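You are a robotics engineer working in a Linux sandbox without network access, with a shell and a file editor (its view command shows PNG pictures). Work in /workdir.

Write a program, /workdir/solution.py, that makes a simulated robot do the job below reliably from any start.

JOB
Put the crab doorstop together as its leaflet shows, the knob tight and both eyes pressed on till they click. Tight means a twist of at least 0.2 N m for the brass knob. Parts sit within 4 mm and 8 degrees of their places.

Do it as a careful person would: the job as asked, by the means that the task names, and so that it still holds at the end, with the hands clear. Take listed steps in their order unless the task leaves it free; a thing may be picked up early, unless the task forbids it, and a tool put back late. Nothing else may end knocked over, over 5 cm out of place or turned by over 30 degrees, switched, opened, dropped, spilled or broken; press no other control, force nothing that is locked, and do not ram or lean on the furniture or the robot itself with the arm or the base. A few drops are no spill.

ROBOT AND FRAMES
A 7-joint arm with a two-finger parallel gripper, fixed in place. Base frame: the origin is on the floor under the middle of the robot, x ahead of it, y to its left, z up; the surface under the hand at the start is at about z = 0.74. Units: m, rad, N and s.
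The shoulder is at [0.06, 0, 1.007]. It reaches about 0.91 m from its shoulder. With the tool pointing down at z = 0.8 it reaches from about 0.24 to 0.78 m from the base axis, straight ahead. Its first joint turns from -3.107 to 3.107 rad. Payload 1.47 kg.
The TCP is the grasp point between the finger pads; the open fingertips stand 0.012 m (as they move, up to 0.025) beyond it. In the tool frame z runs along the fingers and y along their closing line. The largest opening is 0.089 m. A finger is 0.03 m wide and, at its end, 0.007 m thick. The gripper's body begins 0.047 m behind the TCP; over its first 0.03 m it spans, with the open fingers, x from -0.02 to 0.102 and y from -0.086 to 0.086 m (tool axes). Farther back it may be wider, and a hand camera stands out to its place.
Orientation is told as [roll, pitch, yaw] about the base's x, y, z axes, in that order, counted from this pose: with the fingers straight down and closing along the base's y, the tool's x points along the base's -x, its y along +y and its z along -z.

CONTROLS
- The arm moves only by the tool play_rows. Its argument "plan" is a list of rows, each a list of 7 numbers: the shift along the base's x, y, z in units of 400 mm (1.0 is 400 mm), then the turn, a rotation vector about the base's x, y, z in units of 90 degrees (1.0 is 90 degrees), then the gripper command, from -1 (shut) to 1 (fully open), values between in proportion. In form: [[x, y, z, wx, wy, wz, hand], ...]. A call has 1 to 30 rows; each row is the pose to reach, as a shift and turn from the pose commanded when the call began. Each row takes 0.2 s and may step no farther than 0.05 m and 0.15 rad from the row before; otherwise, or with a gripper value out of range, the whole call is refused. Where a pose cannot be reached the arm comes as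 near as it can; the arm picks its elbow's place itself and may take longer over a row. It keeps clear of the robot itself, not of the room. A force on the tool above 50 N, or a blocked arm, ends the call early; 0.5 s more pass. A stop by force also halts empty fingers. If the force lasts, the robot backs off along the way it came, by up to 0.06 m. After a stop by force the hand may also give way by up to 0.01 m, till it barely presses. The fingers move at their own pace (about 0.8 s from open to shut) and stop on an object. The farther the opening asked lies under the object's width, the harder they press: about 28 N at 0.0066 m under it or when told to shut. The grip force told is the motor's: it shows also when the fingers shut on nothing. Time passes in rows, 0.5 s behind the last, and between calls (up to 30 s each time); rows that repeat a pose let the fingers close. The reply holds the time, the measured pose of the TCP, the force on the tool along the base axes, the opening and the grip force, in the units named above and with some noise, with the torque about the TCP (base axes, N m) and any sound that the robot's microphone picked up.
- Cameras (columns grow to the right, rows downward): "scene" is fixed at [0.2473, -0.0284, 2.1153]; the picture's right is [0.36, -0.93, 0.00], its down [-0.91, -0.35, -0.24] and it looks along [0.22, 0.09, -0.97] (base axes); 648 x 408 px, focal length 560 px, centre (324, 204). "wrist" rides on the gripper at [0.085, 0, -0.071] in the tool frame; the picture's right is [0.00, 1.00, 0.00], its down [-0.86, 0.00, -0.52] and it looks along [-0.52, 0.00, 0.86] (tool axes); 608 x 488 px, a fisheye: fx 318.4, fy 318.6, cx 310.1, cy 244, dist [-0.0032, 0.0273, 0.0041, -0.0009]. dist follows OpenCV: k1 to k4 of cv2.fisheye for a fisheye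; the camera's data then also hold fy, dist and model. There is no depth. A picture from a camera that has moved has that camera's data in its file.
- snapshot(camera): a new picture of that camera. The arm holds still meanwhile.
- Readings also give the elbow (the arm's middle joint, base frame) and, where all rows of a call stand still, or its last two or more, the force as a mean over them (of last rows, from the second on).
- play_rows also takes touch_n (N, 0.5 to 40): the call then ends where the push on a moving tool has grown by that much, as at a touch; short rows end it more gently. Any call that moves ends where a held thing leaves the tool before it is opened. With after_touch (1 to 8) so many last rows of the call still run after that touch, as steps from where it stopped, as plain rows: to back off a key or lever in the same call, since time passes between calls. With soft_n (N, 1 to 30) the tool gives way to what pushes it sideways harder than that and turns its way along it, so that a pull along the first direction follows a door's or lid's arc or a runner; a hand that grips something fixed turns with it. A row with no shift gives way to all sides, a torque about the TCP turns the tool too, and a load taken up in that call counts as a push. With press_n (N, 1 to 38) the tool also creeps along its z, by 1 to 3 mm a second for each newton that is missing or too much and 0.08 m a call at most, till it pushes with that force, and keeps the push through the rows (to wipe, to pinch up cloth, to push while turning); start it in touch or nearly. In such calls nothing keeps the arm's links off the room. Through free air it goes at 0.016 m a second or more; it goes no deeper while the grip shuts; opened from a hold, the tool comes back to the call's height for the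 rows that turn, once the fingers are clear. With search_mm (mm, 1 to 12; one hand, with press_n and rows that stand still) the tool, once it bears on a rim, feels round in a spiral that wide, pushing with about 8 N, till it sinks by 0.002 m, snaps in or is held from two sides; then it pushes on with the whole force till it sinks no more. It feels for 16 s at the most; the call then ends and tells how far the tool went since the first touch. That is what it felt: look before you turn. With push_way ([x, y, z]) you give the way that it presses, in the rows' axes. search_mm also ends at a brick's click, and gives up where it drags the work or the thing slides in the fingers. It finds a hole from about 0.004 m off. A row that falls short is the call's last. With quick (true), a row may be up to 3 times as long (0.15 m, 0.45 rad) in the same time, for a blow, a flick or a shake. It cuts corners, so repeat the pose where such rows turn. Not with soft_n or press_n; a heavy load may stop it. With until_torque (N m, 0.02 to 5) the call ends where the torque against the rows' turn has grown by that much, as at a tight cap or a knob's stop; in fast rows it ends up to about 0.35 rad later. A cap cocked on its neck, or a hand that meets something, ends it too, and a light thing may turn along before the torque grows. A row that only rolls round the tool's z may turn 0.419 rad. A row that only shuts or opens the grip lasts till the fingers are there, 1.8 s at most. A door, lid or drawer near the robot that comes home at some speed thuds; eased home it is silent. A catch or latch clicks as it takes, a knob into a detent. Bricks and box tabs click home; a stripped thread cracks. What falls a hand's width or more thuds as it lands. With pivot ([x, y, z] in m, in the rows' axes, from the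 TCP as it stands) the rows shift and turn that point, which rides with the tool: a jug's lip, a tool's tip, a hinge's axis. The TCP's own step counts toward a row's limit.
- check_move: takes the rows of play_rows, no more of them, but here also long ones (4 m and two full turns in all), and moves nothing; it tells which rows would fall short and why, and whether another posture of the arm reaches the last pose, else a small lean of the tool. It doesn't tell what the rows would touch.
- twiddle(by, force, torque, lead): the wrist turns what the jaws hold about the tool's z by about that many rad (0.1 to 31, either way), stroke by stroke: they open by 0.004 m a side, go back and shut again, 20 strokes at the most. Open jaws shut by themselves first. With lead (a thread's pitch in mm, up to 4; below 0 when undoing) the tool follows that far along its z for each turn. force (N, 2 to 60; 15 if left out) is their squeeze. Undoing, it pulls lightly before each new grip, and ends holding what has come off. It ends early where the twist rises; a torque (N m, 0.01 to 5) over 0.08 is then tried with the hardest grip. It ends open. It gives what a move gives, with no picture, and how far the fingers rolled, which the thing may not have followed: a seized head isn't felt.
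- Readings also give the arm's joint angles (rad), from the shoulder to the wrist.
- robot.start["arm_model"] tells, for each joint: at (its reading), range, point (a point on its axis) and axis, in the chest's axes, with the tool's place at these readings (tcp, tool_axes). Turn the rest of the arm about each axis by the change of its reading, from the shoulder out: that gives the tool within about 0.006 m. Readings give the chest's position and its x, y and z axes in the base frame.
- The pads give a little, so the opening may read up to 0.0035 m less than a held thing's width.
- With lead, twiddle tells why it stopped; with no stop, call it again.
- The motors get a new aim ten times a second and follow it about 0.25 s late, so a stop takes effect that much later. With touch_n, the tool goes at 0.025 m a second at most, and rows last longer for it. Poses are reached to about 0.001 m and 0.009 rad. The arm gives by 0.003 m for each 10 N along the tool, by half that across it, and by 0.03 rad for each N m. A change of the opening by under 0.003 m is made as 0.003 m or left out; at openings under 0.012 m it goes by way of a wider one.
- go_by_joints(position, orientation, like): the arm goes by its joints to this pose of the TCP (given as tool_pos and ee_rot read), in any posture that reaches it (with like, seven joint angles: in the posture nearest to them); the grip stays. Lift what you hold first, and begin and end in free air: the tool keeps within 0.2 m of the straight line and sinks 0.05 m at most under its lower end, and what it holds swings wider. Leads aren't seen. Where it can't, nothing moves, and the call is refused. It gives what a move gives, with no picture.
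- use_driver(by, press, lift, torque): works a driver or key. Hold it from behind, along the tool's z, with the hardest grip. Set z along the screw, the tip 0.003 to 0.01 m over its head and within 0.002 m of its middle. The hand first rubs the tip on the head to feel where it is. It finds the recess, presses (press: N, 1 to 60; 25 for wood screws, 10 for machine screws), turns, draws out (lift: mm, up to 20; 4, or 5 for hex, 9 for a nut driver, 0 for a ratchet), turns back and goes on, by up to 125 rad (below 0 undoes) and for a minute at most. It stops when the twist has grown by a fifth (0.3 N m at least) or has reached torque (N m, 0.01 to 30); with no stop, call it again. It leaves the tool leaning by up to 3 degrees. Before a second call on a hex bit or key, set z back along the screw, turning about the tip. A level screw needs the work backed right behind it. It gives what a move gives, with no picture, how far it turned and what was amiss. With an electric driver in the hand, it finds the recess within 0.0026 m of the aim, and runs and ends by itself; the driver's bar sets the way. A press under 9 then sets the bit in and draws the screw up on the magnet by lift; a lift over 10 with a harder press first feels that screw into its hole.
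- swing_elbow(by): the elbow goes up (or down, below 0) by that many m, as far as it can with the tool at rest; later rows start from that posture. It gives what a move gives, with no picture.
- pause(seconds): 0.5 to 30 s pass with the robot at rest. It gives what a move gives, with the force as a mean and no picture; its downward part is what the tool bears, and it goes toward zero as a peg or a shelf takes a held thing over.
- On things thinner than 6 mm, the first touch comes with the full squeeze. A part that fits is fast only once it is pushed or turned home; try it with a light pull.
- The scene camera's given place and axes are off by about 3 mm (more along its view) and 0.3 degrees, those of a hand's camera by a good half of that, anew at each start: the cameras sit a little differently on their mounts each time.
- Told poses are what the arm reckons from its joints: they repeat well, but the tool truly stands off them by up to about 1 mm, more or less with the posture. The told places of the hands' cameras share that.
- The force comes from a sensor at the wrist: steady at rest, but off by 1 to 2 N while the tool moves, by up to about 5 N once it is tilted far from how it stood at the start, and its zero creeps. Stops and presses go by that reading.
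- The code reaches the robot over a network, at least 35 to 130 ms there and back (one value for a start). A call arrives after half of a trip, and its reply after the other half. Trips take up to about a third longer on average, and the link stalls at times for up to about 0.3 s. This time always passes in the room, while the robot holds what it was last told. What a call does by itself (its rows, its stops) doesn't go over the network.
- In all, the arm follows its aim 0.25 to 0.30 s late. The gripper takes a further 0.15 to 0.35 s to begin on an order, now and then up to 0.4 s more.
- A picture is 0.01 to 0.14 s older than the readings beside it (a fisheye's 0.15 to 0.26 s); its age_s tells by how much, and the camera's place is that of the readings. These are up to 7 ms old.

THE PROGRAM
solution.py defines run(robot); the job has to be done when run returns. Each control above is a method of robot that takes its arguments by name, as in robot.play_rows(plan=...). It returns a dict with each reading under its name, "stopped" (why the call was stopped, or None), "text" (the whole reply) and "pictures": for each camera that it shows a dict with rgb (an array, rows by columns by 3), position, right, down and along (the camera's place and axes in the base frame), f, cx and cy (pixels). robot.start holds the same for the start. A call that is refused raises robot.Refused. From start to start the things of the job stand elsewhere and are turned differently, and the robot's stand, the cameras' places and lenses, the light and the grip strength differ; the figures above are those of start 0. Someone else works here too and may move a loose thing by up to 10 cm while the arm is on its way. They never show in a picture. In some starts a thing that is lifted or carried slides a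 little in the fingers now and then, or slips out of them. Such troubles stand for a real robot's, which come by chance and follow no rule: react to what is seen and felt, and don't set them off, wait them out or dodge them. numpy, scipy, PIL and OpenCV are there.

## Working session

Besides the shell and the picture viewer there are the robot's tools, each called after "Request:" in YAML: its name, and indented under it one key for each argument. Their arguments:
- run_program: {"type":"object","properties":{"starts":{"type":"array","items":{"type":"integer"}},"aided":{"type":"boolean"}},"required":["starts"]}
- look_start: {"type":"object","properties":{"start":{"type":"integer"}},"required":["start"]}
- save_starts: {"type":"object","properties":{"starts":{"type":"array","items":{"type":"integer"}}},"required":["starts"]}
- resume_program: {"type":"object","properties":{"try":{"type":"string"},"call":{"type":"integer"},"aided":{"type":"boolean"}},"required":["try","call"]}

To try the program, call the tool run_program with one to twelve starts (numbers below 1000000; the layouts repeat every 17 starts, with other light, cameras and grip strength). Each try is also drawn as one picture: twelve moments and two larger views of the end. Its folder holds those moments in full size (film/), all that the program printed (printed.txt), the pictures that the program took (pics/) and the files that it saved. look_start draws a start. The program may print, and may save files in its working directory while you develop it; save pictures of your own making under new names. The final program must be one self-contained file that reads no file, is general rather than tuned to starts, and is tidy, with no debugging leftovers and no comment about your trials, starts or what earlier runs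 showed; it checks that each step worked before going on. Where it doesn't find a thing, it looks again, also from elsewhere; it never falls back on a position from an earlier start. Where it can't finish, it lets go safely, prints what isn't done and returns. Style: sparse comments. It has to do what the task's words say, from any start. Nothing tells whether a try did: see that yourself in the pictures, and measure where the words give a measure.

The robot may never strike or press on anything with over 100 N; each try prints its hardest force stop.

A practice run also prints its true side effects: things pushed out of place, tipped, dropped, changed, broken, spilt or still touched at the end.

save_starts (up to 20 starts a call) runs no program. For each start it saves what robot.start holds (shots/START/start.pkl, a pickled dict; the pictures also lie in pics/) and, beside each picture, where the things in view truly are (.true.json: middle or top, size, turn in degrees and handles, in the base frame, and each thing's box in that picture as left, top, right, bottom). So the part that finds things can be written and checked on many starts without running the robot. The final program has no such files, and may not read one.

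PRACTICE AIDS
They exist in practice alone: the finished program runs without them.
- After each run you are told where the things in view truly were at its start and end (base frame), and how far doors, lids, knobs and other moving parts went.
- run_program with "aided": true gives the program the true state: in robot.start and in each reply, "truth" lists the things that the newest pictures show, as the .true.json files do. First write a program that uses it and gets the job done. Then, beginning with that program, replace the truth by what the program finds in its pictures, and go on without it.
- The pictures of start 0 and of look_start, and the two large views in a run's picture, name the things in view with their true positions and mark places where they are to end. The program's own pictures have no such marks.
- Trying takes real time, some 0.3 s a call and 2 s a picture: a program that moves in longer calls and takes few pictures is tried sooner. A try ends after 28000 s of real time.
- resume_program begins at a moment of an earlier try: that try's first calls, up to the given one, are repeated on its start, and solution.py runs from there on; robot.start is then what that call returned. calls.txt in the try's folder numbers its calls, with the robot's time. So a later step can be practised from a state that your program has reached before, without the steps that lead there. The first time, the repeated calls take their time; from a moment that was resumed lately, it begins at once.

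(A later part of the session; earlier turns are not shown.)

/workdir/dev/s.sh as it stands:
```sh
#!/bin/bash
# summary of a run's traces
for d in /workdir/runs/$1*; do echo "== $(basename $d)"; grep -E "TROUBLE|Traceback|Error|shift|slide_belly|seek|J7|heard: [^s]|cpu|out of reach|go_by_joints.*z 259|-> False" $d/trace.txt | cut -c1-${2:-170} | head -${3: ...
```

```bash
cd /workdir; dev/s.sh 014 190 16
```

```text
== 014_start0
[  1     3] go_by_joints {'position': [0.45, 0.0, 1.0], 'orientation': [0.0, 0.0, 3.141592653589793], 'like': [0, -0.3, 0, 1.9, 0, 1.3, 0]} z 259.8 F [ 0.2 -0.1  0.1] Tz 0.0 gap 0.0889 
[ 21    35] slide_belly [699.5,40.0,-0.0,-0.0,-0.0,-90.1]
[176   278]  TROUBLE the swimming paddle is caught
[189   299] shift paddle[740.3,7.3,18.2,-0.2,-0.6,-30.2] grip(w12,awk0,[34.0,0.0,24.5,0.0,180.0,0.0]) [543.0,72.9,2.1,-4.1,-15.0,-30.0]
[191   304]   go_by_joints {'position': [0.45, 0.0, 1.0], 'orientation': [0.0, 0.0, 3.141592653589793], 'like': [0, -0.3, 0, 1.9, 0, 1.3, 0]} z 259.8 F [-0.1  0.   0.2] Tz 0.02 gap 0.0206 
[304   476]  TROUBLE the carapace is caught
[328   516]  TROUBLE the carapace is caught
[442   852] cpu 32
The crab doorstop is together.
== 014_start1
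[ 21    33] slide_belly [694.8,25.2,0.0,-0.0,-0.0,-90.1]
[ 34    59] shift knob[776.7,-81.7,-0.0,0.0,0.0,-0.5] grip(w31,awk7,[-0.9,1.6,28.7,152.6,-88.1,9.3]) [748.0,-152.0,0.0,0.0,0.0,-0.5]
[367   742] cpu 29
The crab doorstop is together.
== 014_start3
[ 21    33] slide_belly [705.1,44.9,0.0,0.0,0.0,-90.1]
[170   335] slide_belly [711.0,38.8,-0.2,-0.0,-0.0,-90.2]
[184   360] slide_belly [711.3,43.5,0.4,-0.0,0.0,-90.3]
[279   516] shift knob[756.2,-196.8,-0.0,-0.0,0.0,-0.3] grip(w31,awk7,[-0.9,1.6,28.7,152.6,-88.1,9.3]) [732.0,-200.0,0.0,0.0,0.0,-0.3]
[377   828] cpu 116
The crab doorstop is together.
== 014_start4
[  1     4] go_by_joints {'position': [0.45, 0.0, 1.0], 'orientation': [0.0, 0.0, 3.141592653589793], 'like': [0, -0.3, 0, 1.9, 0, 1.3, 0]} z 259.8 F [-0.2 -0.2  0. ] Tz 0.0 gap 0.0887 
[ 21    35] slide_belly [689.9,25.1,-0.0,0.0,0.0,-90.1]
[ 34    62] shift shell[670.7,260.5,-0.0,-0.0,0.0,-90.5] grip(w38,awk0,[-0.0,0.0,34.4,0.0,180.0,0.0]) [683.6,296.2,0.0,-0.0,-0.0,-120.5]
[270   446]  TROUBLE the brass knob is not where it was
[284   470]    go_by_joints {'position': [0.45, 0.0, 1.0], 'orientation': [0.0, 0.0, 3.141592653589793], 'like': [0, -0.3, 0, 1.9, 0, 1.3, 0]} z 259.5 F [-0.1 -0.2  0.5] Tz 0.0 gap 0.0887 
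[293   486]   seek knob [ 649.14 -145.4    15.  ] v 47 knob[651.6,-147.5,0.0,0.0,0.0,173.5] [0.   0.75 0.61 0.79]
[367   775] cpu 36
The crab doorstop is together.
== 014_start6
[326   701] cpu 28
The crab doorstop is together.
== 014_start7
[191   313]   TROUBLE the arm stopped: stopped in row 4: the held thing left the tool; the commanded pose is now the measured one
[206   334]    go_by_joints {'position': [0.45, 0.0, 1.0], 'orientation': [0.0, 0.0, 3.141592653589793], 'like': [0, -0.3, 0, 1.9, 0, 1.3, 0]} z 259.7 F [-0.3  0.   0. ] Tz 0.02 gap 0.0888 
[215   349]   seek pincer [ 543.15 -151.83   15.  ] v 34 pincer[585.3,-179.5,44.4,-30.9,9.1,144.6] [24.13  0.88  0.81  0.88]
[271   442] shift knob[781.8,-200.9,0.0,-0.0,-0.0,-2.8] grip(w31,awk14,[-4.0,0.0,30.0,178.7,-0.0,21.9]) [748.0,-168.0,0.0,0.0,0.0,-2.8]
[349   720]  TROUBLE the eye does not go on
[360   736]  shift eye[678.1,21.3,67.7,0.0,-0.1,-0.0] grip(w15.5,awk0,[0.0,-0.0,26.4,-180.0,0.0,0.0]) [620.0,40.0,0.0,0.0,0.0,-30.0]
[410   805]  TROUBLE the eye does not go on
[413   811]   play_rows {} z 230.2 F [-0.7  0.2 -0.1] Tz -0.02 gap 0.0 heard: thud | stopped in row 7: the held thing left the tool
[413   811]   TROUBLE the arm stopped: stopped in row 7: the held thing left the tool; the commanded pose is now the measured one
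[427   829]    go_by_joints {'position': [0.45, 0.0, 1.0], 'orientation': [0.0, 0.0, 3.141592653589793], 'like': [0, -0.3, 0, 1.9, 0, 1.3, 0]} z 259.5 F [-0.3  0.2 -0.1] Tz 0.02 gap 0.0884 
[436   844]   seek eye [521.53 -55.36  15.  ] v 68 eye[525.8,-66.4,5.9,26.5,-104.9,-116.6] [84.  1.  1.  1.]
[436   844] shift eye[525.8,-66.4,5.9,26.5,-104.9,-116.6] grip(w15.5,awk26,[0.0,20.6,28.9,110.4,110.4,-29.6]) [524.0,-40.0,0.0,0.0,0.0,178.3]
[498   945]  TROUBLE the eye does not go on
[509   959]  shift eye[676.3,21.8,67.4,0.1,0.3,30.0] grip(w15.5,awk0,[0.0,-0.0,26.4,-173.9,46.6,0.0]) [620.0,40.0,0.0,0.0,0.0,-0.0]
[555  1021]  TROUBLE the eye does not go on
[566  1035]  shift eye[676.9,55.6,66.8,0.2,0.3,29.9] grip(w15.5,awk0,[0.0,-0.0,26.4,-173.9,46.6,0.0]) [620.0,40.0,0.0,0.0,0.0,-0.1]
Stopped: the eye does not go on. Not fitted: eye, eye
```

View /workdir/runs/014_start0/film.png

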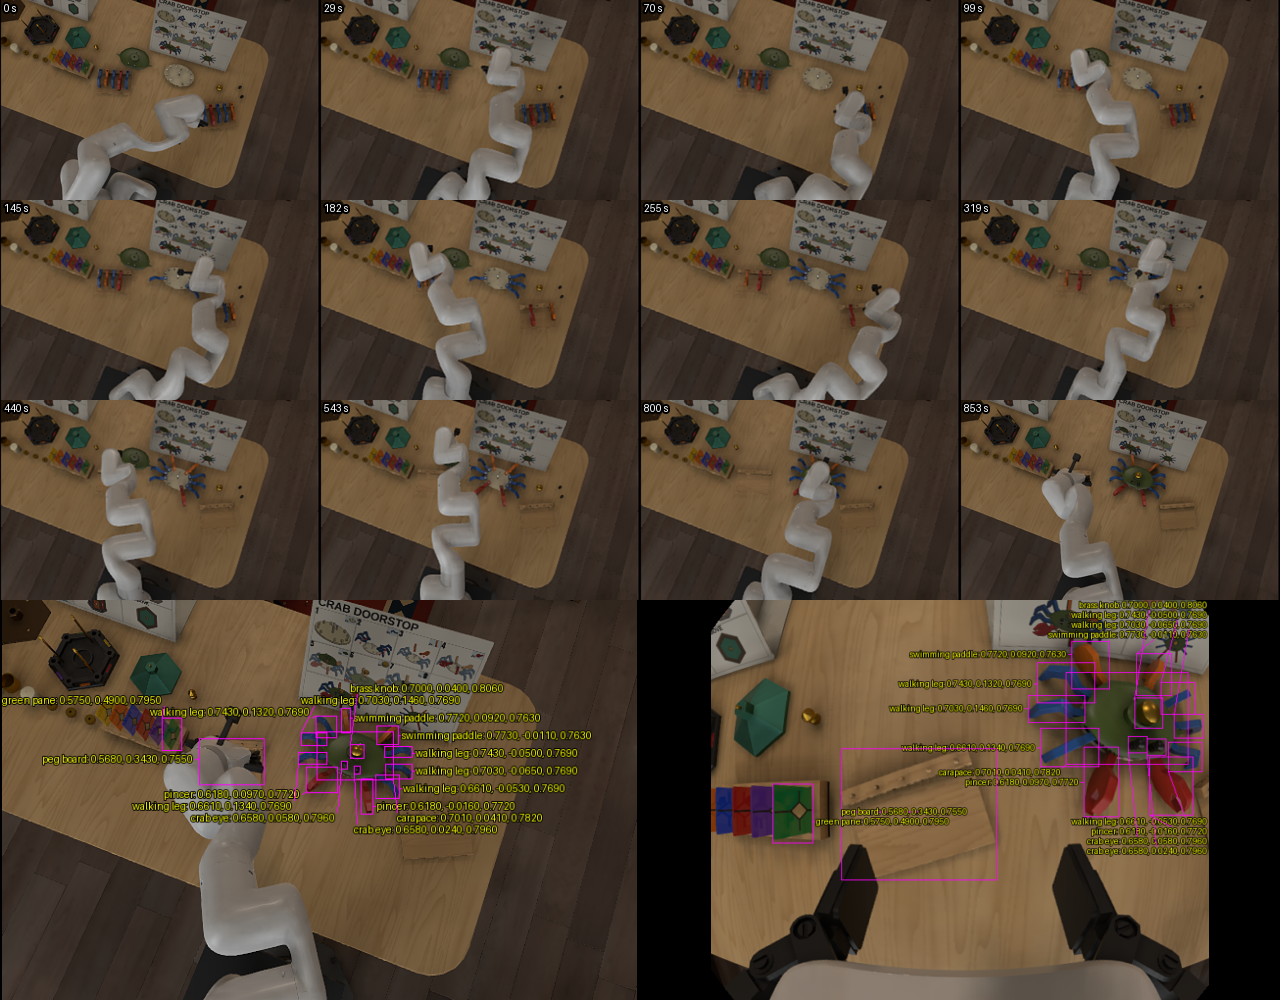

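```bash
cd /workdir; awk -F'[][ ]+' '$2>=300 && $2<=349' runs/014_start7/trace.txt | cut -c1-175 | head -44; echo; grep -B7 "is caught" runs/014_start0/trace.txt | cut -c1-170; grep -h "snap" runs/014*/trace.txt | cut -c1-150
```

```text
[301   484]   v49 track_held knob[718.8,39.6,86.0,0.1,-0.1,0.0] d [ 0.59 -0.03  0.4  -0.03  0.01  0.13] shows [0.95 0.72] 21
[301   484]   v49 track_crab shell[719.5,39.0,30.3,0.0,0.0,-90.0] d [ 0.06 -0.1   0.34 -0.    0.   -0.02] shows [0.85 0.92] 123
[304   489]   play_rows {'touch_n': 5} z 89.8 F [0.  0.3 0.3] Tz 0.02 gap 0.032 stopped in row 9: touch
[304   489]  tighten
[305   554]   twiddle {'by': 31.0, 'lead': 1.25, 'torque': 0.3} z 88.3 F [-0.3  0.   0. ] Tz 0.01 gap 0.048 fingers rolled: 18.5 | strokes: 7
[306   619]   twiddle {'by': 31.0, 'lead': 1.25, 'torque': 0.3} z 86.4 F [-0.1  0.1 -0.1] Tz 0.01 gap 0.048 fingers rolled: 15.882 | strokes: 6
[307   665]   twiddle {'by': 23.618000000000002, 'lead': 1.25, 'torque': 0.3} z 86.1 F [-0.4  0.2  0. ] Tz 0.01 gap 0.0484 fingers rolled: 3.595 | strokes: 5 | stopped: the tw
[307   665]   -> True
[309   668]  confirm knob[719.6,39.0,54.9,0.1,-0.1,-0.1] [0.0,0.0,55.0,0.0,0.0,0.0]
[311   669]   v50 confirm knob[719.3,39.6,52.0,1.6,-2.0,-0.0] d [-0.31  0.66 -2.85  1.53 -1.86  0.05] shows [0.93 0.8 ] 27
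[311   669] pick eye[654.5,-228.2,0.0,0.0,-0.0,-0.2] grip(w15.5,awk0,[0.0,-0.0,26.4,-180.0,0.0,0.0])
[314   677]  v51 pick eye[655.4,-228.2,0.0,0.0,-0.0,-0.3] d [ 0.97 -0.05  0.01  0.   -0.   -0.04] shows [0.93 0.93] 28
[318   682]  play_rows {'touch_n': 6} z 26.9 F [-0.2  0.   0.1] Tz 0.02 gap 0.0244 
[320   685]  play_rows {'touch_n': 5} z 39.2 F [-0.1  0.1 -0.2] Tz 0.02 gap 0.0156 
[320   685] mount eye [17.0,-42.0,42.8,0.0,0.0,0.0]
[320   685]  lower [17.0,-42.0,42.8,0.0,0.0,0.0] 
[323   690]   v52 track_held eye[676.8,21.8,68.0,-0.0,-0.1,-0.0] d [ 0.26 -0.09 -0.56 -0.01  0.03 -0.  ] shows [0.65 0.69] 26
[323   690]   v52 track_held eye[679.8,21.8,70.3,-0.0,-0.8,-0.0] d [ 3.06 -0.11 -2.85  0.03  0.71  0.  ] shows [0.96 0.73] 26
[323   690]   v52 track_crab shell[719.8,38.9,30.0,-0.0,-0.0,-90.0] d [ 0.05  0.3   0.04  0.   -0.   -0.07] shows [0.86 0.91] 176
[325   692]   play_rows {'touch_n': 5} z 78.0 F [-0.2  0.2  0.2] Tz 0.02 gap 0.0156 stopped in row 4: touch
[326   694]  play_rows {'touch_n': 5} z 93.4 F [-0.1  0.3 -0.3] Tz 0.01 gap 0.0156 
[326   694]  lower [17.0,-42.0,42.8,0.0,0.0,0.0] 
[329   697]   v53 track_held eye[677.0,21.9,66.6,-0.1,0.2,0.5] d [-0.    0.01 -0.04  0.01 -0.    0.  ] shows [0.92 0.7 ] 26
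[329   697]   v53 track_crab shell[719.7,38.8,30.0,0.0,-0.0,-90.1] d [ 0.1  -0.03 -0.04  0.   -0.   -0.05] shows [0.82 0.93] 176
[332   701]   play_rows {'touch_n': 5} z 77.3 F [-0.2  0.1  0. ] Tz 0.02 gap 0.0156 stopped in row 4: touch
[333   702]  play_rows {'touch_n': 5} z 94.1 F [-0.2  0.1 -0.2] Tz 0.02 gap 0.0156 
[333   702]  lower [17.0,-42.0,42.8,0.0,0.0,0.0] 
[336   705]   v54 track_held eye[677.9,22.4,67.8,0.0,-0.2,-0.0] d [ 0.92 -0.   -0.84 -0.02  0.11  0.  ] shows [0.92 0.72] 26
[336   705]   v54 track_crab shell[719.7,39.0,29.9,-0.0,-0.0,-90.1] d [-0.14 -0.03 -0.08 -0.   -0.    0.03] shows [0.82 0.91] 177
[340   710]   play_rows {'touch_n': 5} z 77.1 F [-0.2  0.2  0. ] Tz 0.02 gap 0.0156 stopped in row 3: touch
[341   711]  play_rows {'touch_n': 5} z 92.9 F [-0.1  0.1 -0.1] Tz 0.02 gap 0.0156 
[341   711]  lower [17.0,-42.0,42.8,0.0,0.0,0.0] 
[344   714]   v55 track_held eye[678.1,21.3,67.7,0.0,-0.1,-0.0] d [ 0.52  0.02 -0.72 -0.01  0.09  0.  ] shows [0.81 0.69] 26
[344   714]   v55 track_crab shell[719.7,39.0,30.1,-0.0,-0.0,-90.1] d [-0.01  0.05  0.08  0.   -0.   -0.02] shows [0.85 0.95] 178
[348   719]   play_rows {'touch_n': 5} z 76.7 F [-0.9  0.3  1. ] Tz 0.03 gap 0.0156 stopped in row 3: touch
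[349   720]  play_rows {'touch_n': 5} z 93.1 F [-0.2  0.4 -0.1] Tz 0.02 gap 0.0156 
[349   720]  TROUBLE the eye does not go on
[349   720] recover

[164   258]  lower [33.0,40.0,16.0,0.0,0.0,60.0] 
[167   264]   v27 track_held paddle[741.0,7.5,44.6,-0.1,0.1,-30.2] d [-0.87  0.1  -0.23  0.05  0.09 -0.03] shows [0.79 0.95] 33
[167   264]   v27 track_crab belly[700.2,41.0,-0.1,-0.0,0.0,-90.0] d [-0.45  0.25 -0.14 -0.01 -0.   -0.04] shows [0.88 0.84] 113
[171   270]   play_rows {'touch_n': 5} z 43.4 F [-0.3 -0.2  0.8] Tz 0.04 gap 0.0119 stopped in row 12: touch
[172   274]   play_rows {'press_n': 5, 'soft_n': 1, 'push_way': [0, 0, -1]} z 42.9 F [-0.4  0.   4.1] Tz 0.03 gap 0.0119 
[173   275]  play_rows {'touch_n': 5} z 43.0 F [ 1.8 -0.1 -0.6] Tz 0.0 gap 0.0119 stopped in row 3: touch
[174   276]  play_rows {'touch_n': 8} z 43.0 F [ 2.  -1.8 -0.1] Tz 0.04 gap 0.0119 
[176   278]  TROUBLE the swimming paddle is caught
--
[290   457]  confirm pincer[660.4,74.2,16.2,-0.5,0.3,152.1] [-34.0,-40.0,16.0,-0.0,-0.0,-118.0]
[292   458]   v44 confirm pincer[660.2,74.5,15.9,0.1,1.0,152.1] d [ 0.32 -0.18 -0.32  0.62 -0.34  0.03] shows [0.87 0.93] 39
[292   458] pick shell[727.1,292.4,0.0,-0.0,0.0,-89.5] grip(w52,awk7,[-0.0,-1.6,34.3,-123.7,-123.7,-7.6])
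[295   462]  v45 pick shell[727.6,292.3,-0.1,-0.1,-0.0,-89.5] d [ 0.08  0.51 -0.06 -0.03 -0.05 -0.06] shows [0.93 0.96] 215
[299   468]  play_rows {'touch_n': 6} z 34.0 F [ 0.  -0.1  0.2] Tz 0.02 gap 0.0637 
[301   471]  play_rows {'touch_n': 5} z 40.1 F [ 0.1  0.  -3.9] Tz 0.01 gap 0.0522 stopped in row 4: touch
[302   473]  play_rows {'touch_n': 8} z 34.9 F [-0.2 -0.3 -1.4] Tz 0.01 gap 0.0522 
[304   476]  TROUBLE the carapace is caught
--
[316   495]   v47 track_crab belly[699.4,40.8,0.3,0.0,-0.0,-90.1] d [-0.42 -0.73  0.31  0.   -0.   -0.22] shows [0.93 0.7 ] 72
[316   495]   found belly[699.4,40.8,0.3,0.0,-0.0,-90.1] leaflet[817.5,30.4,0.0,0.0,0.0,3.5] board[632.2,-194.0,0.0,-0.0,-0.0,-155.1] board[614.1,357.6,0.0,-0.0,-0.0,-162
[316   495] pick shell[727.3,292.8,-0.1,-0.2,0.1,-89.5] grip(w52,awk7,[-0.0,-1.6,34.3,-123.7,-123.7,-7.6])
[319   499]  v49 pick shell[727.8,293.4,-0.0,-0.1,0.0,-89.5] d [-0.58  0.45  0.06  0.04 -0.02  0.07] shows [0.94 0.98] 214
[323   506]  play_rows {'touch_n': 6} z 34.3 F [ 0.1 -0.2  0.1] Tz 0.02 gap 0.064 
[325   510]  play_rows {'touch_n': 5} z 43.2 F [ 0.2  0.  -4. ] Tz 0.01 gap 0.0522 stopped in row 4: touch
[326   513]  play_rows {'touch_n': 8} z 35.3 F [ 0.2 -0.1 -4. ] Tz 0.02 gap 0.0522 
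[328   516]  TROUBLE the carapace is caught
[402   793]   play_rows {'press_n': 22, 'soft_n': 1, 'push_way': [0, 0, -1]} z 70.3 F [-1.3  0.  21.8] Tz 0.0 gap 0.0157 heard: snap
[425   830]   play_rows {'press_n': 22, 'soft_n': 1, 'push_way': [0, 0, -1]} z 72.2 F [-1.3 -0.4 21.7] Tz 0.02 gap 0.0157 heard: snap
[320   672]   play_rows {'press_n': 22, 'soft_n': 1, 'push_way': [0, 0, -1]} z 69.1 F [-1.  -0.1 21.9] Tz 0.0 gap 0.0155 heard: snap
[350   718]   play_rows {'press_n': 14, 'soft_n': 1, 'push_way': [0, 0, -1]} z 73.1 F [-4.6 -0.1 14.7] Tz -0.02 gap 0.0155 heard: snap
[335   762]   play_rows {'press_n': 14, 'soft_n': 1, 'push_way': [0, 0, -1]} z 70.5 F [-1.3  0.6 13.7] Tz -0.04 gap 0.0156 heard: snap
[361   808]   play_rows {'press_n': 1, 'soft_n': 1, 'push_way': [0, 0, -1]} z 68.5 F [ 1.5 -0.2  1.4] Tz -0.02 gap 0.0152 heard: snap
[330   718]   play_rows {'press_n': 30, 'soft_n': 1, 'push_way': [0, 0, -1]} z 70.9 F [ 0.5  0.  29.3] Tz 0.03 gap 0.0152 heard: snap
[350   751]   play_rows {'press_n': 14, 'soft_n': 1, 'push_way': [0, 0, -1]} z 73.0 F [-1.5 -1.1 14.6] Tz 0.03 gap 0.0155 heard: snap
[279   628]   play_rows {'press_n': 30, 'soft_n': 1, 'push_way': [0, 0, -1]} z 69.9 F [-1.  -0.4 30.8] Tz -0.04 gap 0.0153 heard: snap
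[309   677]   play_rows {'press_n': 30, 'soft_n': 1, 'push_way': [0, 0, -1]} z 69.0 F [-1.   0.1 29.5] Tz -0.03 gap 0.0153 heard: snap
```

```bash
cd /workdir; ls; wc -l src/*.py; ls dev; ls runs | tail -20
```

```text
dev
pics
runs
shots
solution.py
src
src_ctx2
src_ctx3
start0
v
  309 src/a_geo.py
  484 src/b_see.py
  145 src/c_arm.py
   91 src/d_grip.py
  595 src/e_job.py
 1624 total
base0.py
belly.pkl
belly4.pkl
build.py
car.pkl
cc7.pkl
col.py
dev.py
dry.py
e1.py
e2.py
e3.py
e4.py
e5.py
e6.py
f_b2.py
f_belly.py
f_car.py
f_car0.py
f_fing.py
f_hub.py
f_leaf.py
f_limb.py
fit0.py
g.py
geo.py
lay.py
lib.py
mont.py
res.py
s.sh
t1.py
t10.py
t11.py
t12.py
t13.py
t14.py
t2.py
t3.py
t4.py
t5.py
t6.py
t7.py
t8.py
t9.py
truthjob.py
x.py
006_start3
006_start4
006_start5
007_start1
008_start2
009_start2
010_start2
011_start2
012_start0
012_start1
012_start3
013_start5
013_start8
013_start9
014_start0
014_start1
014_start3
014_start4
014_start6
014_start7
```

```bash
cd /workdir; cat src/a_geo.py
```

```text
"""Puts the crab doorstop together, guided by the wrist camera and the force sensor.

Lengths are in mm and angles in degrees. Poses are 4 x 4 matrices in the base frame, with
heights counted from the table top.
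"""
import contextlib
import functools
import itertools
import math
import re

import cv2
import numpy as np
from numpy.linalg import inv, norm
from scipy.optimize import least_squares
from scipy.spatial import ConvexHull
from scipy.spatial.transform import Rotation

TABLE = 740.0
DEG = math.pi / 180


class Trouble(Exception):
    """A step did not work."""


# ---------------------------------------------------------------- geometry

def pose(x=0.0, y=0.0, z=0.0, rx=0.0, ry=0.0, rz=0.0):
    return poses(np.array([[x, y, z, rx, ry, rz]], float))[0]


def poses(steps):
    out = np.tile(np.eye(4), (len(steps), 1, 1))
    out[:, :3, :3] = Rotation.from_rotvec(steps[:, 3:] * DEG).as_matrix()
    out[:, :3, 3] = steps[:, :3]
    return out


def moved(frame, points):
    return np.asarray(points, float) @ frame[:3, :3].T + frame[:3, 3]


def raised(frame, height):
    return pose(z=height) @ frame


def backed(tool, distance):
    return tool @ pose(z=-distance)


def nudged(frame, centre, steps):
    """The pose after each of these shifts and turns about a point of its own, along the base's axes."""
    about = pose(*moved(frame, centre))
    return about @ poses(steps) @ inv(about) @ frame


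def heading(frame):
    return math.atan2(frame[1, 0], frame[0, 0]) / DEG


def tilt(frame):
    return math.acos(np.clip(frame[2, 2], -1, 1)) / DEG


def levelled(frame):
    return pose(*frame[:2, 3], rz=heading(frame))


def apart(a, b):
    """Distance and angle between two poses."""
    return norm(a[:3, 3] - b[:3, 3]), Rotation.from_matrix(a[:3, :3].T @ b[:3, :3]).magnitude() / DEG


def ring(a, b, z, count=16, at=(0, 0)):
    t = np.arange(count) * 2 * math.pi / count
    return np.c_[at[0] + a * np.cos(t), at[1] + b * np.sin(t), np.full(count, float(z))]


def square(half, z):
    return np.array([[half, -half, z], [half, half, z], [-half, half, z], [-half, -half, z]], float)


def box(xs, ys, zs):
    return np.array(list(itertools.product(xs, ys, zs)), float)


def turned(profile, count=16, at=(0, 0)):
    return np.vstack([ring(r, r, z, count, at) for r, z in profile])


def slab(outline, half):
    return np.array([(x, y, z) for x, z in outline for y in (-half, half)], float)


class Shape:
    """A union of convex pieces, with the edges that a camera can see on it."""

    def __init__(self, pieces, rims=(), crease=25, floor=-99):
        hulls = [ConvexHull(piece) for piece in pieces]
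        self.corners = [hull.points[hull.vertices] for hull in hulls]
        self.planes = [np.unique(hull.equations.round(5), axis=0) for hull in hulls]
        every = np.vstack(self.corners)
        self.middle = (every.min(0) + every.max(0)) / 2
        self.radius = norm(every - self.middle, axis=1).max()
        edges, cloud = [], [every]
        for k, hull in enumerate(hulls):
            own = np.vstack([self.cut(*edge) for edge in self.hull_edges(hull)])
            centres = own[:, :2].mean(1)
            cloud.append(centres)
            keep = centres[:, 2] > floor
            for other in self.planes[:k] + self.planes[k + 1:]:
                keep &= (centres @ other[:, :3].T + other[:, 3]).max(1) > 0.05
            edges.append(own[keep])
        for rim, up in rims:
            normal = np.array([0.0, 0.0, up])
            edges += [self.cut(a, b, normal, normal) for a, b in zip(rim, np.roll(rim, -1, 0))]
        edges = np.vstack(edges)
        self.ends, self.faces = edges[:, :2], edges[:, 2:]
        bend = (self.faces[:, 0] * self.faces[:, 1]).sum(1)
        self.smooth = (bend > math.cos(crease * DEG)) & (bend < 1)
        cloud = np.vstack(cloud)
        self.cloud = cloud[np.unique((cloud / 4).round(), axis=0, return_index=True)[1]]

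    @staticmethod
    def hull_edges(hull):
        normals = hull.equations[:, :3]
        for i, neighbours in enumerate(hull.neighbors):
            for k, j in enumerate(neighbours):
                if i < j and normals[i] @ normals[j] < 0.9999:
                    yield *hull.points[np.delete(hull.simplices[i], k)], normals[i], normals[j]

    @staticmethod
    def cut(a, b, face, other_face):
        stops = np.linspace(a, b, math.ceil(norm(b - a) / 6.5) + 1)
        return np.array([(p, q, face, other_face) for p, q in zip(stops, stops[1:])])

    def distance(self, points):
        """Signed distance, a little short near corners."""
        return np.min([(points @ p[:, :3].T + p[:, 3]).max(-1) for p in self.planes], 0)

    def hides(self, points, eye, margin):
        hidden = np.zeros(len(points), bool)
        for plane in self.planes:
            room = margin - points @ plane[:, :3].T - plane[:, 3]
            rate = (eye - points) @ plane[:, :3].T + 1e-12
            t = room / rate
            hidden |= np.where(rate < 0, t, 0).max(1, initial=0) < np.where(rate > 0, t, 1).min(1, initial=1)
        return hidden


class Thing:
    def __init__(self, kind, frame, shape=None):
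        self.kind, self.pose = kind, frame
        self.shape = shape or shape_of(kind)
        self.seat = None

    @property
    def middle(self):
        return moved(self.pose, self.shape.middle)

    @property
    def cloud(self):
        return moved(self.pose, self.shape.cloud)

    @property
    def bottom(self):
        return self.cloud[:, 2].min()

    def at(self, frame):
        return Thing(self.kind, frame, self.shape)

    def distance(self, points):
        return self.shape.distance(moved(inv(self.pose), points))


def clearance(things, others, enough=30.0):
    """The smallest gap between two groups of things."""
    least = enough
    for a, b in itertools.product(things, others):
        if norm(a.middle - b.middle) < a.shape.radius + b.shape.radius + least:
            least = min(least, b.distance(a.cloud).min(), a.distance(b.cloud).min())
    return least


# ---------------------------------------------------------------- the parts and the hand

PLATE = 16.0
PEG_TOP = 28.9
STUD_TOP = 70.0
THREAD_PITCH = 1.25
RAIL = 22.0
PIN_PITCH = 35.0
PEGS = [('leg', 59, -23, -25), ('leg', 67, 1, 2), ('leg', 57, 25, 28),
        ('paddle', 33, 40, 60), ('pincer', 34, -40, -62)]
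LIMB_SEATS = [(kind, pose(side * x, y, PLATE, rz=way if side > 0 else 180 - way))
              for kind, x, y, way in PEGS for side in (1, -1)]
SHELL_SEAT = pose(z=30)
KNOB_SEAT = pose(z=55)
EYE_SEATS = [pose(side * 17, -42, 42.8) for side in (1, -1)]
ROUND = ('knob', 'eye')

# Thickness, then the side view in convex pieces, from the middle of the hub's underside.
LIMBS = {
    'leg': (12, [[(8, 0), (31.5, 0), (30, 14), (8, 14)],
                 [(31.5, 0), (52.5, 21.3), (51.9, 38.7), (30, 14)],
                 [(52.5, 21.3), (68.3, 7.9), (80.8, 13.8), (58.4, 37.1), (51.9, 38.7)],
                 [(68.3, 7.9), (78.5, -16), (84, -16), (80.8, 13.8)]]),
    'paddle': (12, [[(8, 0), (31, 0), (30.8, 13.8), (8, 13.8)],
                    [(31, 0), (38.3, 3.6), (38.7, 17.4), (30.8, 13.8)],
                    [(38.3, 3.6), (50, -16), (67.5, -16), (81.1, 2.3), (77.3, 21.1), (71.4, 26.6),
                     (52.4, 28.7), (38.7, 17.4)]]),
    'pincer': (14, [[(8, 0), (27.1, 0), (34.3, 13.8), (8, 13.8)],
                    [(27.1, 0), (40.1, -16), (59.4, -16), (83.8, -5.4), (83.3, 8.4), (70.4, 18.5),
                     (34.3, 13.8)],
                    [(83.8, -5.4), (103.9, 13.4), (83.3, 8.4)],
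                    [(34.3, 13.8), (70.4, 18.5), (81, 31.7), (83.7, 45.6), (53.8, 41.2)],
                    [(81, 31.7), (101.6, 29.3), (83.7, 45.6)]]),
}
SHELL_OUTLINE = [(0, -57), (33, -54.4), (60.6, -42.5), (82.3, -15.5), (81.9, 8.2), (63.9, 36),
                 (35.9, 55), (0, 57.9)]

# How a part can rest on the table, the upright pose first.
ON_ITS_SIDE = [pose(z=8.2, ry=1.4) @ pose(rx=side * 90) for side in (1, -1)]
RESTS = {'leg': [pose(z=1.5, ry=-10.5), *ON_ITS_SIDE], 'paddle': [pose(z=2.1, ry=-15.4), *ON_ITS_SIDE],
         'pincer': [pose(z=16), *ON_ITS_SIDE], 'shell': [pose()],
         'knob': [pose(), pose(z=15.5, rx=90), pose(z=23, rx=180)], 'eye': [pose(), pose(z=5.9, rx=84)]}


def unlike(kind, a, b):
    """Whether two poses of a part differ much, its symmetry aside."""
    return a[:3, 2] @ b[:3, 2] < 0.9 or (kind not in ROUND and a[:3, 0] @ b[:3, 0] < 0.9)


def rested(part):
    """The part in the resting pose that it is close to, if any, and never under the table."""
    frame = raised(part.pose, max(0, -part.bottom))
    if part.kind in ROUND:
        frame = frame @ pose(rz=math.atan2(-frame[2, 0], frame[2, 1]) / DEG)
    for rest in RESTS[part.kind]:
        level = pose(rz=heading(frame)) @ rest
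        shift = moved(frame, part.shape.middle) - moved(level, part.shape.middle)
        if abs(shift[2]) < 2.5 and apart(level, frame)[1] < (10 if part.kind in ROUND else 4):
            return part.at(pose(*shift[:2]) @ level)
    return part.at(frame)


@functools.cache
def shape_of(kind):
    if kind in LIMBS:
        thickness, pieces = LIMBS[kind]
        hub = box((-8, 8), (-8, 8), (0, 14))
        return Shape([hub] + [slab(piece, thickness / 2) for piece in pieces],
                     [(square(4.35, 14), 1), (square(4.35, 0), -1)])
    if kind == 'belly':
        peg = np.vstack([square(4.05, 0), square(4.05, 10.3), square(2.85, PEG_TOP - PLATE)])
        return Shape([np.vstack([ring(80, 56, 0, 20), ring(80, 56, PLATE, 20)]),
                      turned([(4, PLATE), (4, 68), (3, STUD_TOP)]),
                      turned([(3, PLATE), (3, 43)], at=(0, 30))]
                     + [moved(seat, peg) for _, seat in LIMB_SEATS], crease=40, floor=PLATE - 1)
    if kind == 'shell':
        edge = [(s * x, y, z) for x, y in SHELL_OUTLINE for s in (1, -1) for z in (0, 4)]
        pieces = [np.vstack([edge, ring(40, 32, 11)]),
                  np.vstack([ring(26, 19.1, 10, 24), ring(26, 19.1, 21.9, 24), ring(22, 16, 25, 24)])]
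        for s in (1, -1):
            pieces += [np.array([(s * x, y, z) for x, y in ((103, -8.5), (78, -3), (78, -18.5))
                                 for z in (0, 4)]),
                       turned([(6.3, 5), (6.3, 11.5)], 12, (s * 17, -42)),
                       turned([(2.2, 11.5), (2.2, 20.5)], 12, (s * 17, -42))]
        return Shape(pieces, [(ring(4.45, 4.45, 25, 12), 1), (ring(3.55, 3.55, 11.1, 8, (0, 30)), 1)], 35)
    if kind == 'knob':
        head = turned([(16, 4), (16, 17), (12, 20.5), (6.5, 22.5), (1, 23)], 12)
        return Shape([turned([(10, 0), (10, 4)], 12), moved(pose(rz=15), head)], [(ring(4, 4, 0, 8), -1)], 120)
    if kind == 'eye':
        ball = [(7.75 * math.cos(a * DEG), 17.2 + 7.75 * math.sin(a * DEG)) for a in range(-80, 81, 20)]
        return Shape([turned([(6.1, 0), (6.1, 12.5)], 12), turned(ball)], crease=120)
    if kind == 'board':
        return Shape([box((-15, 111), (-88, 88), (0, 6)), box((-11, 10), (-88, 88), (0, RAIL))]
                     + [turned([(2.5, RAIL), (2.5, 30)], 8, (0, PIN_PITCH * k)) for k in range(-2, 3)])
    return Shape([np.vstack([box((0, 190), (-212, 212), (0,)), box((154,), (-212, 212), (267,))])])


FINGERS_DOWN = pose(ry=180)
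CAMERA_MOUNT = np.array([[0, -0.8554, -0.518, 85.4], [1, 0, 0, 0], [0, -0.518, 0.8554, -70.5], [0, 0, 0, 1]])
FULL_OPENING = 89.0


def fingertip(gap):
    """How far the fingertips stand beyond the TCP."""
    return 23.5 - 11.5 * ((gap - 8) / 81) ** 2


@functools.cache
def hand_shapes(gap):
    """The fingers and the gripper's body at this opening."""
    inner, tip = gap / 2, fingertip(gap)
    finger = np.vstack([box((-15, 15), (inner, inner + thick), (tip - back,))
                        for back, thick in ((0, 7), (18, 13), (45, 17))])
    knuckle = np.vstack([box((-17, 17), (inner + 3, inner + 20), (tip - 40,)),
                         box((-20, 20), (inner + 3, inner + 44), (-47,))])
    fingers = Shape([piece * (1, side, 1) for piece in (finger, knuckle) for side in (1, -1)])
    wide = max(inner + 44, 62)
    body = Shape([box((-20, 20), (-wide, wide), (-77, -47)), box((20, 102), (-28, 28), (-120, -47)),
                  box((-45, 45), (-62, 62), (-150, -77)), box((-55, 55), (-55, 55), (-300, -150))])
    return fingers, body


def hand(tool, gap):
    return [Thing('hand', tool, shape) for shape in hand_shapes(round(gap))]
```

```bash
cd /workdir; cat src/c_arm.py src/d_grip.py
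```

```text
# ---------------------------------------------------------------- moving

SHOULDER = np.array([60.0, 0.0, 267.0])
HOME = pose(450, 0, 260, rz=180) @ FINGERS_DOWN


def bearing(frame):
    return math.atan2(frame[1, 3], frame[0, 3] - SHOULDER[0]) / DEG


def unpack(tool):
    """Position, swing away from the vertical and yaw, unwrapped as the last joint needs it."""
    axis = np.cross((0, 0, -1), tool[:3, 2])
    swing = axis / (norm(axis) + 1e-12) * math.atan2(norm(axis), -tool[2, 2]) / DEG
    yaw = heading(pose(0, 0, 0, *-swing) @ tool @ FINGERS_DOWN)
    return np.r_[tool[:3, 3], swing[:2], bearing(tool) + (yaw - bearing(tool)) % 360]


def pack(state):
    return pose(*state[:5]) @ pose(rz=state[5]) @ FINGERS_DOWN


def between(start, end, step=45.0):
    """Tool poses from start to end, a row apart."""
    a, b = unpack(start), unpack(end)
    count = math.ceil(max(norm((b - a)[:3]) / step, (norm((b - a)[3:5]) + abs(b - a)[5]) / 8, 1))
    return [pack(state) for state in np.linspace(a, b, count + 1)[1:]]


def wrist(tool):
    """Where the wrist's axes cross."""
    shoulder = moved(inv(tool), SHOULDER)
    return moved(tool, (*shoulder[:2] * 76 / norm(shoulder[:2]), -247))


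def stretch(tool):
    """How far the wrist is from the shoulder; the straight arm spans 649."""
    return norm(wrist(tool) - SHOULDER)


def in_reach(tool):
    _, y, z = wrist(tool)
    return (abs(y) < 460 and z > 90 and 230 < stretch(tool) < 640 and 230 < stretch(backed(tool, 55)) < 645
            and 12 < unpack(tool)[5] - bearing(tool) < 348)


def drawn_in(tool):
    """The pose, moved towards the robot as far as the arm's length calls for."""
    while stretch(tool) > 645.5:
        tool = pose(*moved(pose(rz=bearing(tool)), (-1, 0, 0))) @ tool
    return tool


class Arm:
    def __init__(self, robot):
        self.robot = robot
        self.opening = FULL_OPENING
        self.sounds = ''
        self.note(robot.start, True)

    def note(self, reading, rebase):
        """Takes in a reply. With rebase, later moves count from the measured pose."""
        self.reading = reading
        self.sounds += str(reading.get('heard', ''))
        self.gap = reading['finger_gap'] * 1000
        self.tool = np.eye(4)
        self.tool[:3, :3] = Rotation.from_euler('xyz', reading['ee_rot']).as_matrix() @ FINGERS_DOWN[:3, :3]
        self.tool[:3, 3] = np.array(reading['tool_pos']) * 1000 - (0, 0, TABLE)
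        if rebase:
            self.aim = self.tool

    def unfold(self):
        self.note(self.robot.go_by_joints(position=(HOME[:3, 3] / 1000 + (0, 0, TABLE / 1000)).tolist(),
                                          orientation=[0.0, 0.0, math.pi], like=[0, -0.3, 0, 1.9, 0, 1.3, 0]), True)

    def contorted(self):
        return abs(self.reading['joint angles'][0] / DEG - bearing(self.tool)) > 75

    def rest(self, seconds):
        self.note(self.robot.pause(seconds=seconds), True)

    def play(self, frames, **options):
        """Goes through these tool poses; tells whether it was stopped on the way."""
        for k in range(0, len(frames), 21):
            rows = frames[k:k + 21]
            plan = [[*(row[:3, 3] - self.aim[:3, 3]) / 400,
                     *Rotation.from_matrix(row[:3, :3] @ self.aim[:3, :3].T).as_rotvec() / (90 * DEG),
                     2 * self.opening / FULL_OPENING - 1] for row in rows]
            reading = self.robot.play_rows(plan=np.array(plan).tolist(), **options)
            self.aim = rows[-1]
            stopped = bool(reading['stopped']) or 'out of reach' in reading['text']
            self.note(reading, stopped)
            if stopped:
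                return True
        return False

    def follow(self, frames):
        if self.play(frames):
            raise Trouble(f"the arm stopped: {self.reading['stopped'] or 'out of reach'}")

    def move(self, tool, step=45.0):
        self.follow(between(self.aim, tool, step))

    def steer(self, tool):
        """Moves, then corrects what the arm falls short by."""
        for _ in range(3):
            self.aim = self.tool
            self.follow(between(self.aim, tool, 15) + [tool])
            distance, angle = apart(self.tool, tool)
            if distance < 0.35 and angle < 0.35:
                break
        self.aim = self.tool

    def feel(self, tool, force, step=1.5):
        """Moves slowly; tells whether it met this force."""
        return self.play(between(self.aim, tool, step) + [tool], touch_n=force)

    def lift(self, height, limit):
        """Goes up; tells whether the tool came free with less than this pull."""
        return not self.feel(drawn_in(raised(self.aim, height)), limit, 5)

    def grip(self, opening):
        self.opening = min(opening, FULL_OPENING)
        self.play([self.aim] * 2)

    def press(self, force):
        """Pushes straight down, yielding sideways so that nothing jams."""
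        self.play([self.aim] * 12, press_n=force, soft_n=1, push_way=[0, 0, -1])
        self.aim = self.tool

    def twist(self, angle, torque):
        """Screws what is between the fingers; tells by how much, and whether it reached the torque."""
        rolled = 0.0
        while abs(angle - rolled) > 1:
            rest = float(np.clip(angle - rolled, -31, 31))
            self.note(self.robot.twiddle(by=rest, lead=math.copysign(THREAD_PITCH, angle), torque=torque), True)
            self.opening = self.gap
            text = self.reading['text']
            step = float(re.search(r'fingers rolled: (\S+)', text)[1])
            rolled += step
            if 'stopped:' in text or abs(step) < 0.5:
                return rolled, 'rose to the torque' in text
        return rolled, False


# ---------------------------------------------------------------- grips

# Where a limb can be pinched: across its faces (x, z), and across its edges (x, z, slope, width).
FACE_SITES = {'leg': [(24, 7), (41, 19), (55, 30), (68, 19), (79, -4)],
              'paddle': [(24, 7), (46, 12), (59, -7), (72, 10), (60, 20)],
              'pincer': [(24, 7), (48, -6), (52, 28), (74, 2), (70, 34)]}
EDGE_SITES = {'leg': [(37.5, 14, -43, 11.5), (41.5, 18.5, -43, 11.7), (77.5, -2, 14, 10.5), (65, 20, 47, 14.5),
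                      (19, 7, 90, 14)],
              'paddle': [(64, 13, -43, 40.5), (60, 6, 88, 44), (19, 7, 90, 14)],
              'pincer': [(78, 25.5, -31, 57.3), (66, 14, -41, 56.5), (58, 13, 95, 58), (18, 7, 90, 14)]}
# How far the fingertips go past a site, and how far it is off the pads' middle.
BITES = [(12, 0), (8, 0), (4.5, 0)] + [(depth, side * (15 - depth)) for depth in (7, 4.5, 3, 1.5) for side in (1, -1)]


class Grip:
    """The tool's pose in a part's frame. The less awkward, the better it holds."""

    def __init__(self, frame, width, room, awkward):
        self.pose, self.width, self.opening, self.awkward = frame, width, width + room, awkward

    def handy(self, frame):
        """Whether the hand points down enough and is above the table, with the part at this pose."""
        tool = frame @ self.pose
        shapes = hand_shapes(round(self.width))[0], *hand_shapes(round(self.opening))
        return tool[2, 2] < -0.37 and all((shape.cloud @ tool[2, :3]).min() + tool[2, 3] > least
                                          for shape, least in zip(shapes, (0.7, 0, 7)))

    def clears(self, part):
        """Whether the fingers get round the part and meet it only with their pads."""
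        tool = part.pose @ self.pose
        return all(clearance(hand(tool, gap), [part], 0) > -0.3 for gap in (self.width + 3, self.opening))


def top_grip(point, floor, width, room, yaw, lean):
    """The hand round a point of an upright part, the lowest fingertip corner at a given height."""
    depth, sin, cos = point[2] - floor, abs(math.sin(lean * DEG)), math.cos(lean * DEG)
    inset = min(15, depth / (2 * sin + 1e-9))
    back = (depth - inset * sin) / cos
    return Grip(pose(*point, rz=yaw) @ FINGERS_DOWN @ pose(ry=lean)
                @ pose(np.sign(lean) * (15 - inset), 0, back - fingertip(width)), width, room, abs(lean))


@functools.cache
def grips(kind):
    """Ways to take an upright part, the best first."""
    if kind in LIMBS:
        return [top_grip((34, 0, 12), 1, LIMBS[kind][0], 9, 0, lean) for lean in (0, -4, -7, -10, 8, 16, 24)]
    if kind == 'belly':
        return [top_grip((0, 0, 60), 47, 8, 14, yaw, 0) for yaw in (270, 180, 0)]
    if kind == 'shell':
        return [top_grip((0, 0, 21), 12.5, width, 12, yaw, lean) for lean in (0, 7, 14, 21, 28, 35)
                for yaw, width in ((0, 38), (180, 38), (270, 52), (90, 52))]
    point, floor, width, room = ((0, 0, 14), 4.5, 31, 12) if kind == 'knob' else ((0, 0, 17), 3, 15.5, 9)
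    return [top_grip(point, floor, width, room, 180 + yaw, lean) for lean in (0, 7, 14, 21, 28, 35, 42)
            for yaw in sorted(range(-150, 151, 30), key=abs)]


@functools.cache
def pinches(kind):
    """Ways to take a part from any side."""
    if kind in LIMBS:
        sites = [(pose(x, 0, z), LIMBS[kind][0]) for x, z in FACE_SITES[kind]]
        sites += [(pose(x, 0, z, ry=-slope) @ pose(rz=90), width) for x, z, slope, width in EDGE_SITES[kind]]
    elif kind in ROUND:
        height, width = (10.5, 31) if kind == 'knob' else (17.2, 15.5)
        sites = [(pose(z=height, rz=yaw), width) for yaw in range(0, 180, 30)]
    else:
        return []
    middle = shape_of(kind).cloud.mean(0)
    turns = [pose(ry=angle) @ pose(rz=flip) for angle in range(0, 360, 6) for flip in (0, 180)]
    bites = [(site, width, pose(-aside, 0, depth - fingertip(width)),
              0.4 * norm(site[:3, 3] - middle) + 0.5 * abs(aside) + 2 * (12 - depth))
             for site, width in sites for depth, aside in BITES]
    return [Grip(site @ turn @ bite, width, 8, awkward) for site, width, bite, awkward in bites for turn in turns]


def turning_grips(kind, start, end):
    """The grips that can take a part from one pose to another, whatever its heading, the best first."""
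    def cost(grip):
        return grip.awkward + max(180 - tilt(frame @ grip.pose) for frame in (start, end))

    if max(tilt(start), tilt(end)) < 30:
        yield from (grip for grip in grips(kind) if grip.handy(start) and grip.handy(end))
    handy = [grip for grip in pinches(kind) if grip.handy(start) and grip.handy(end)]
    yield from (grip for grip in sorted(handy, key=cost) if grip.clears(Thing(kind, start)))


def first(count, items):
    return list(itertools.islice(items, count))
```

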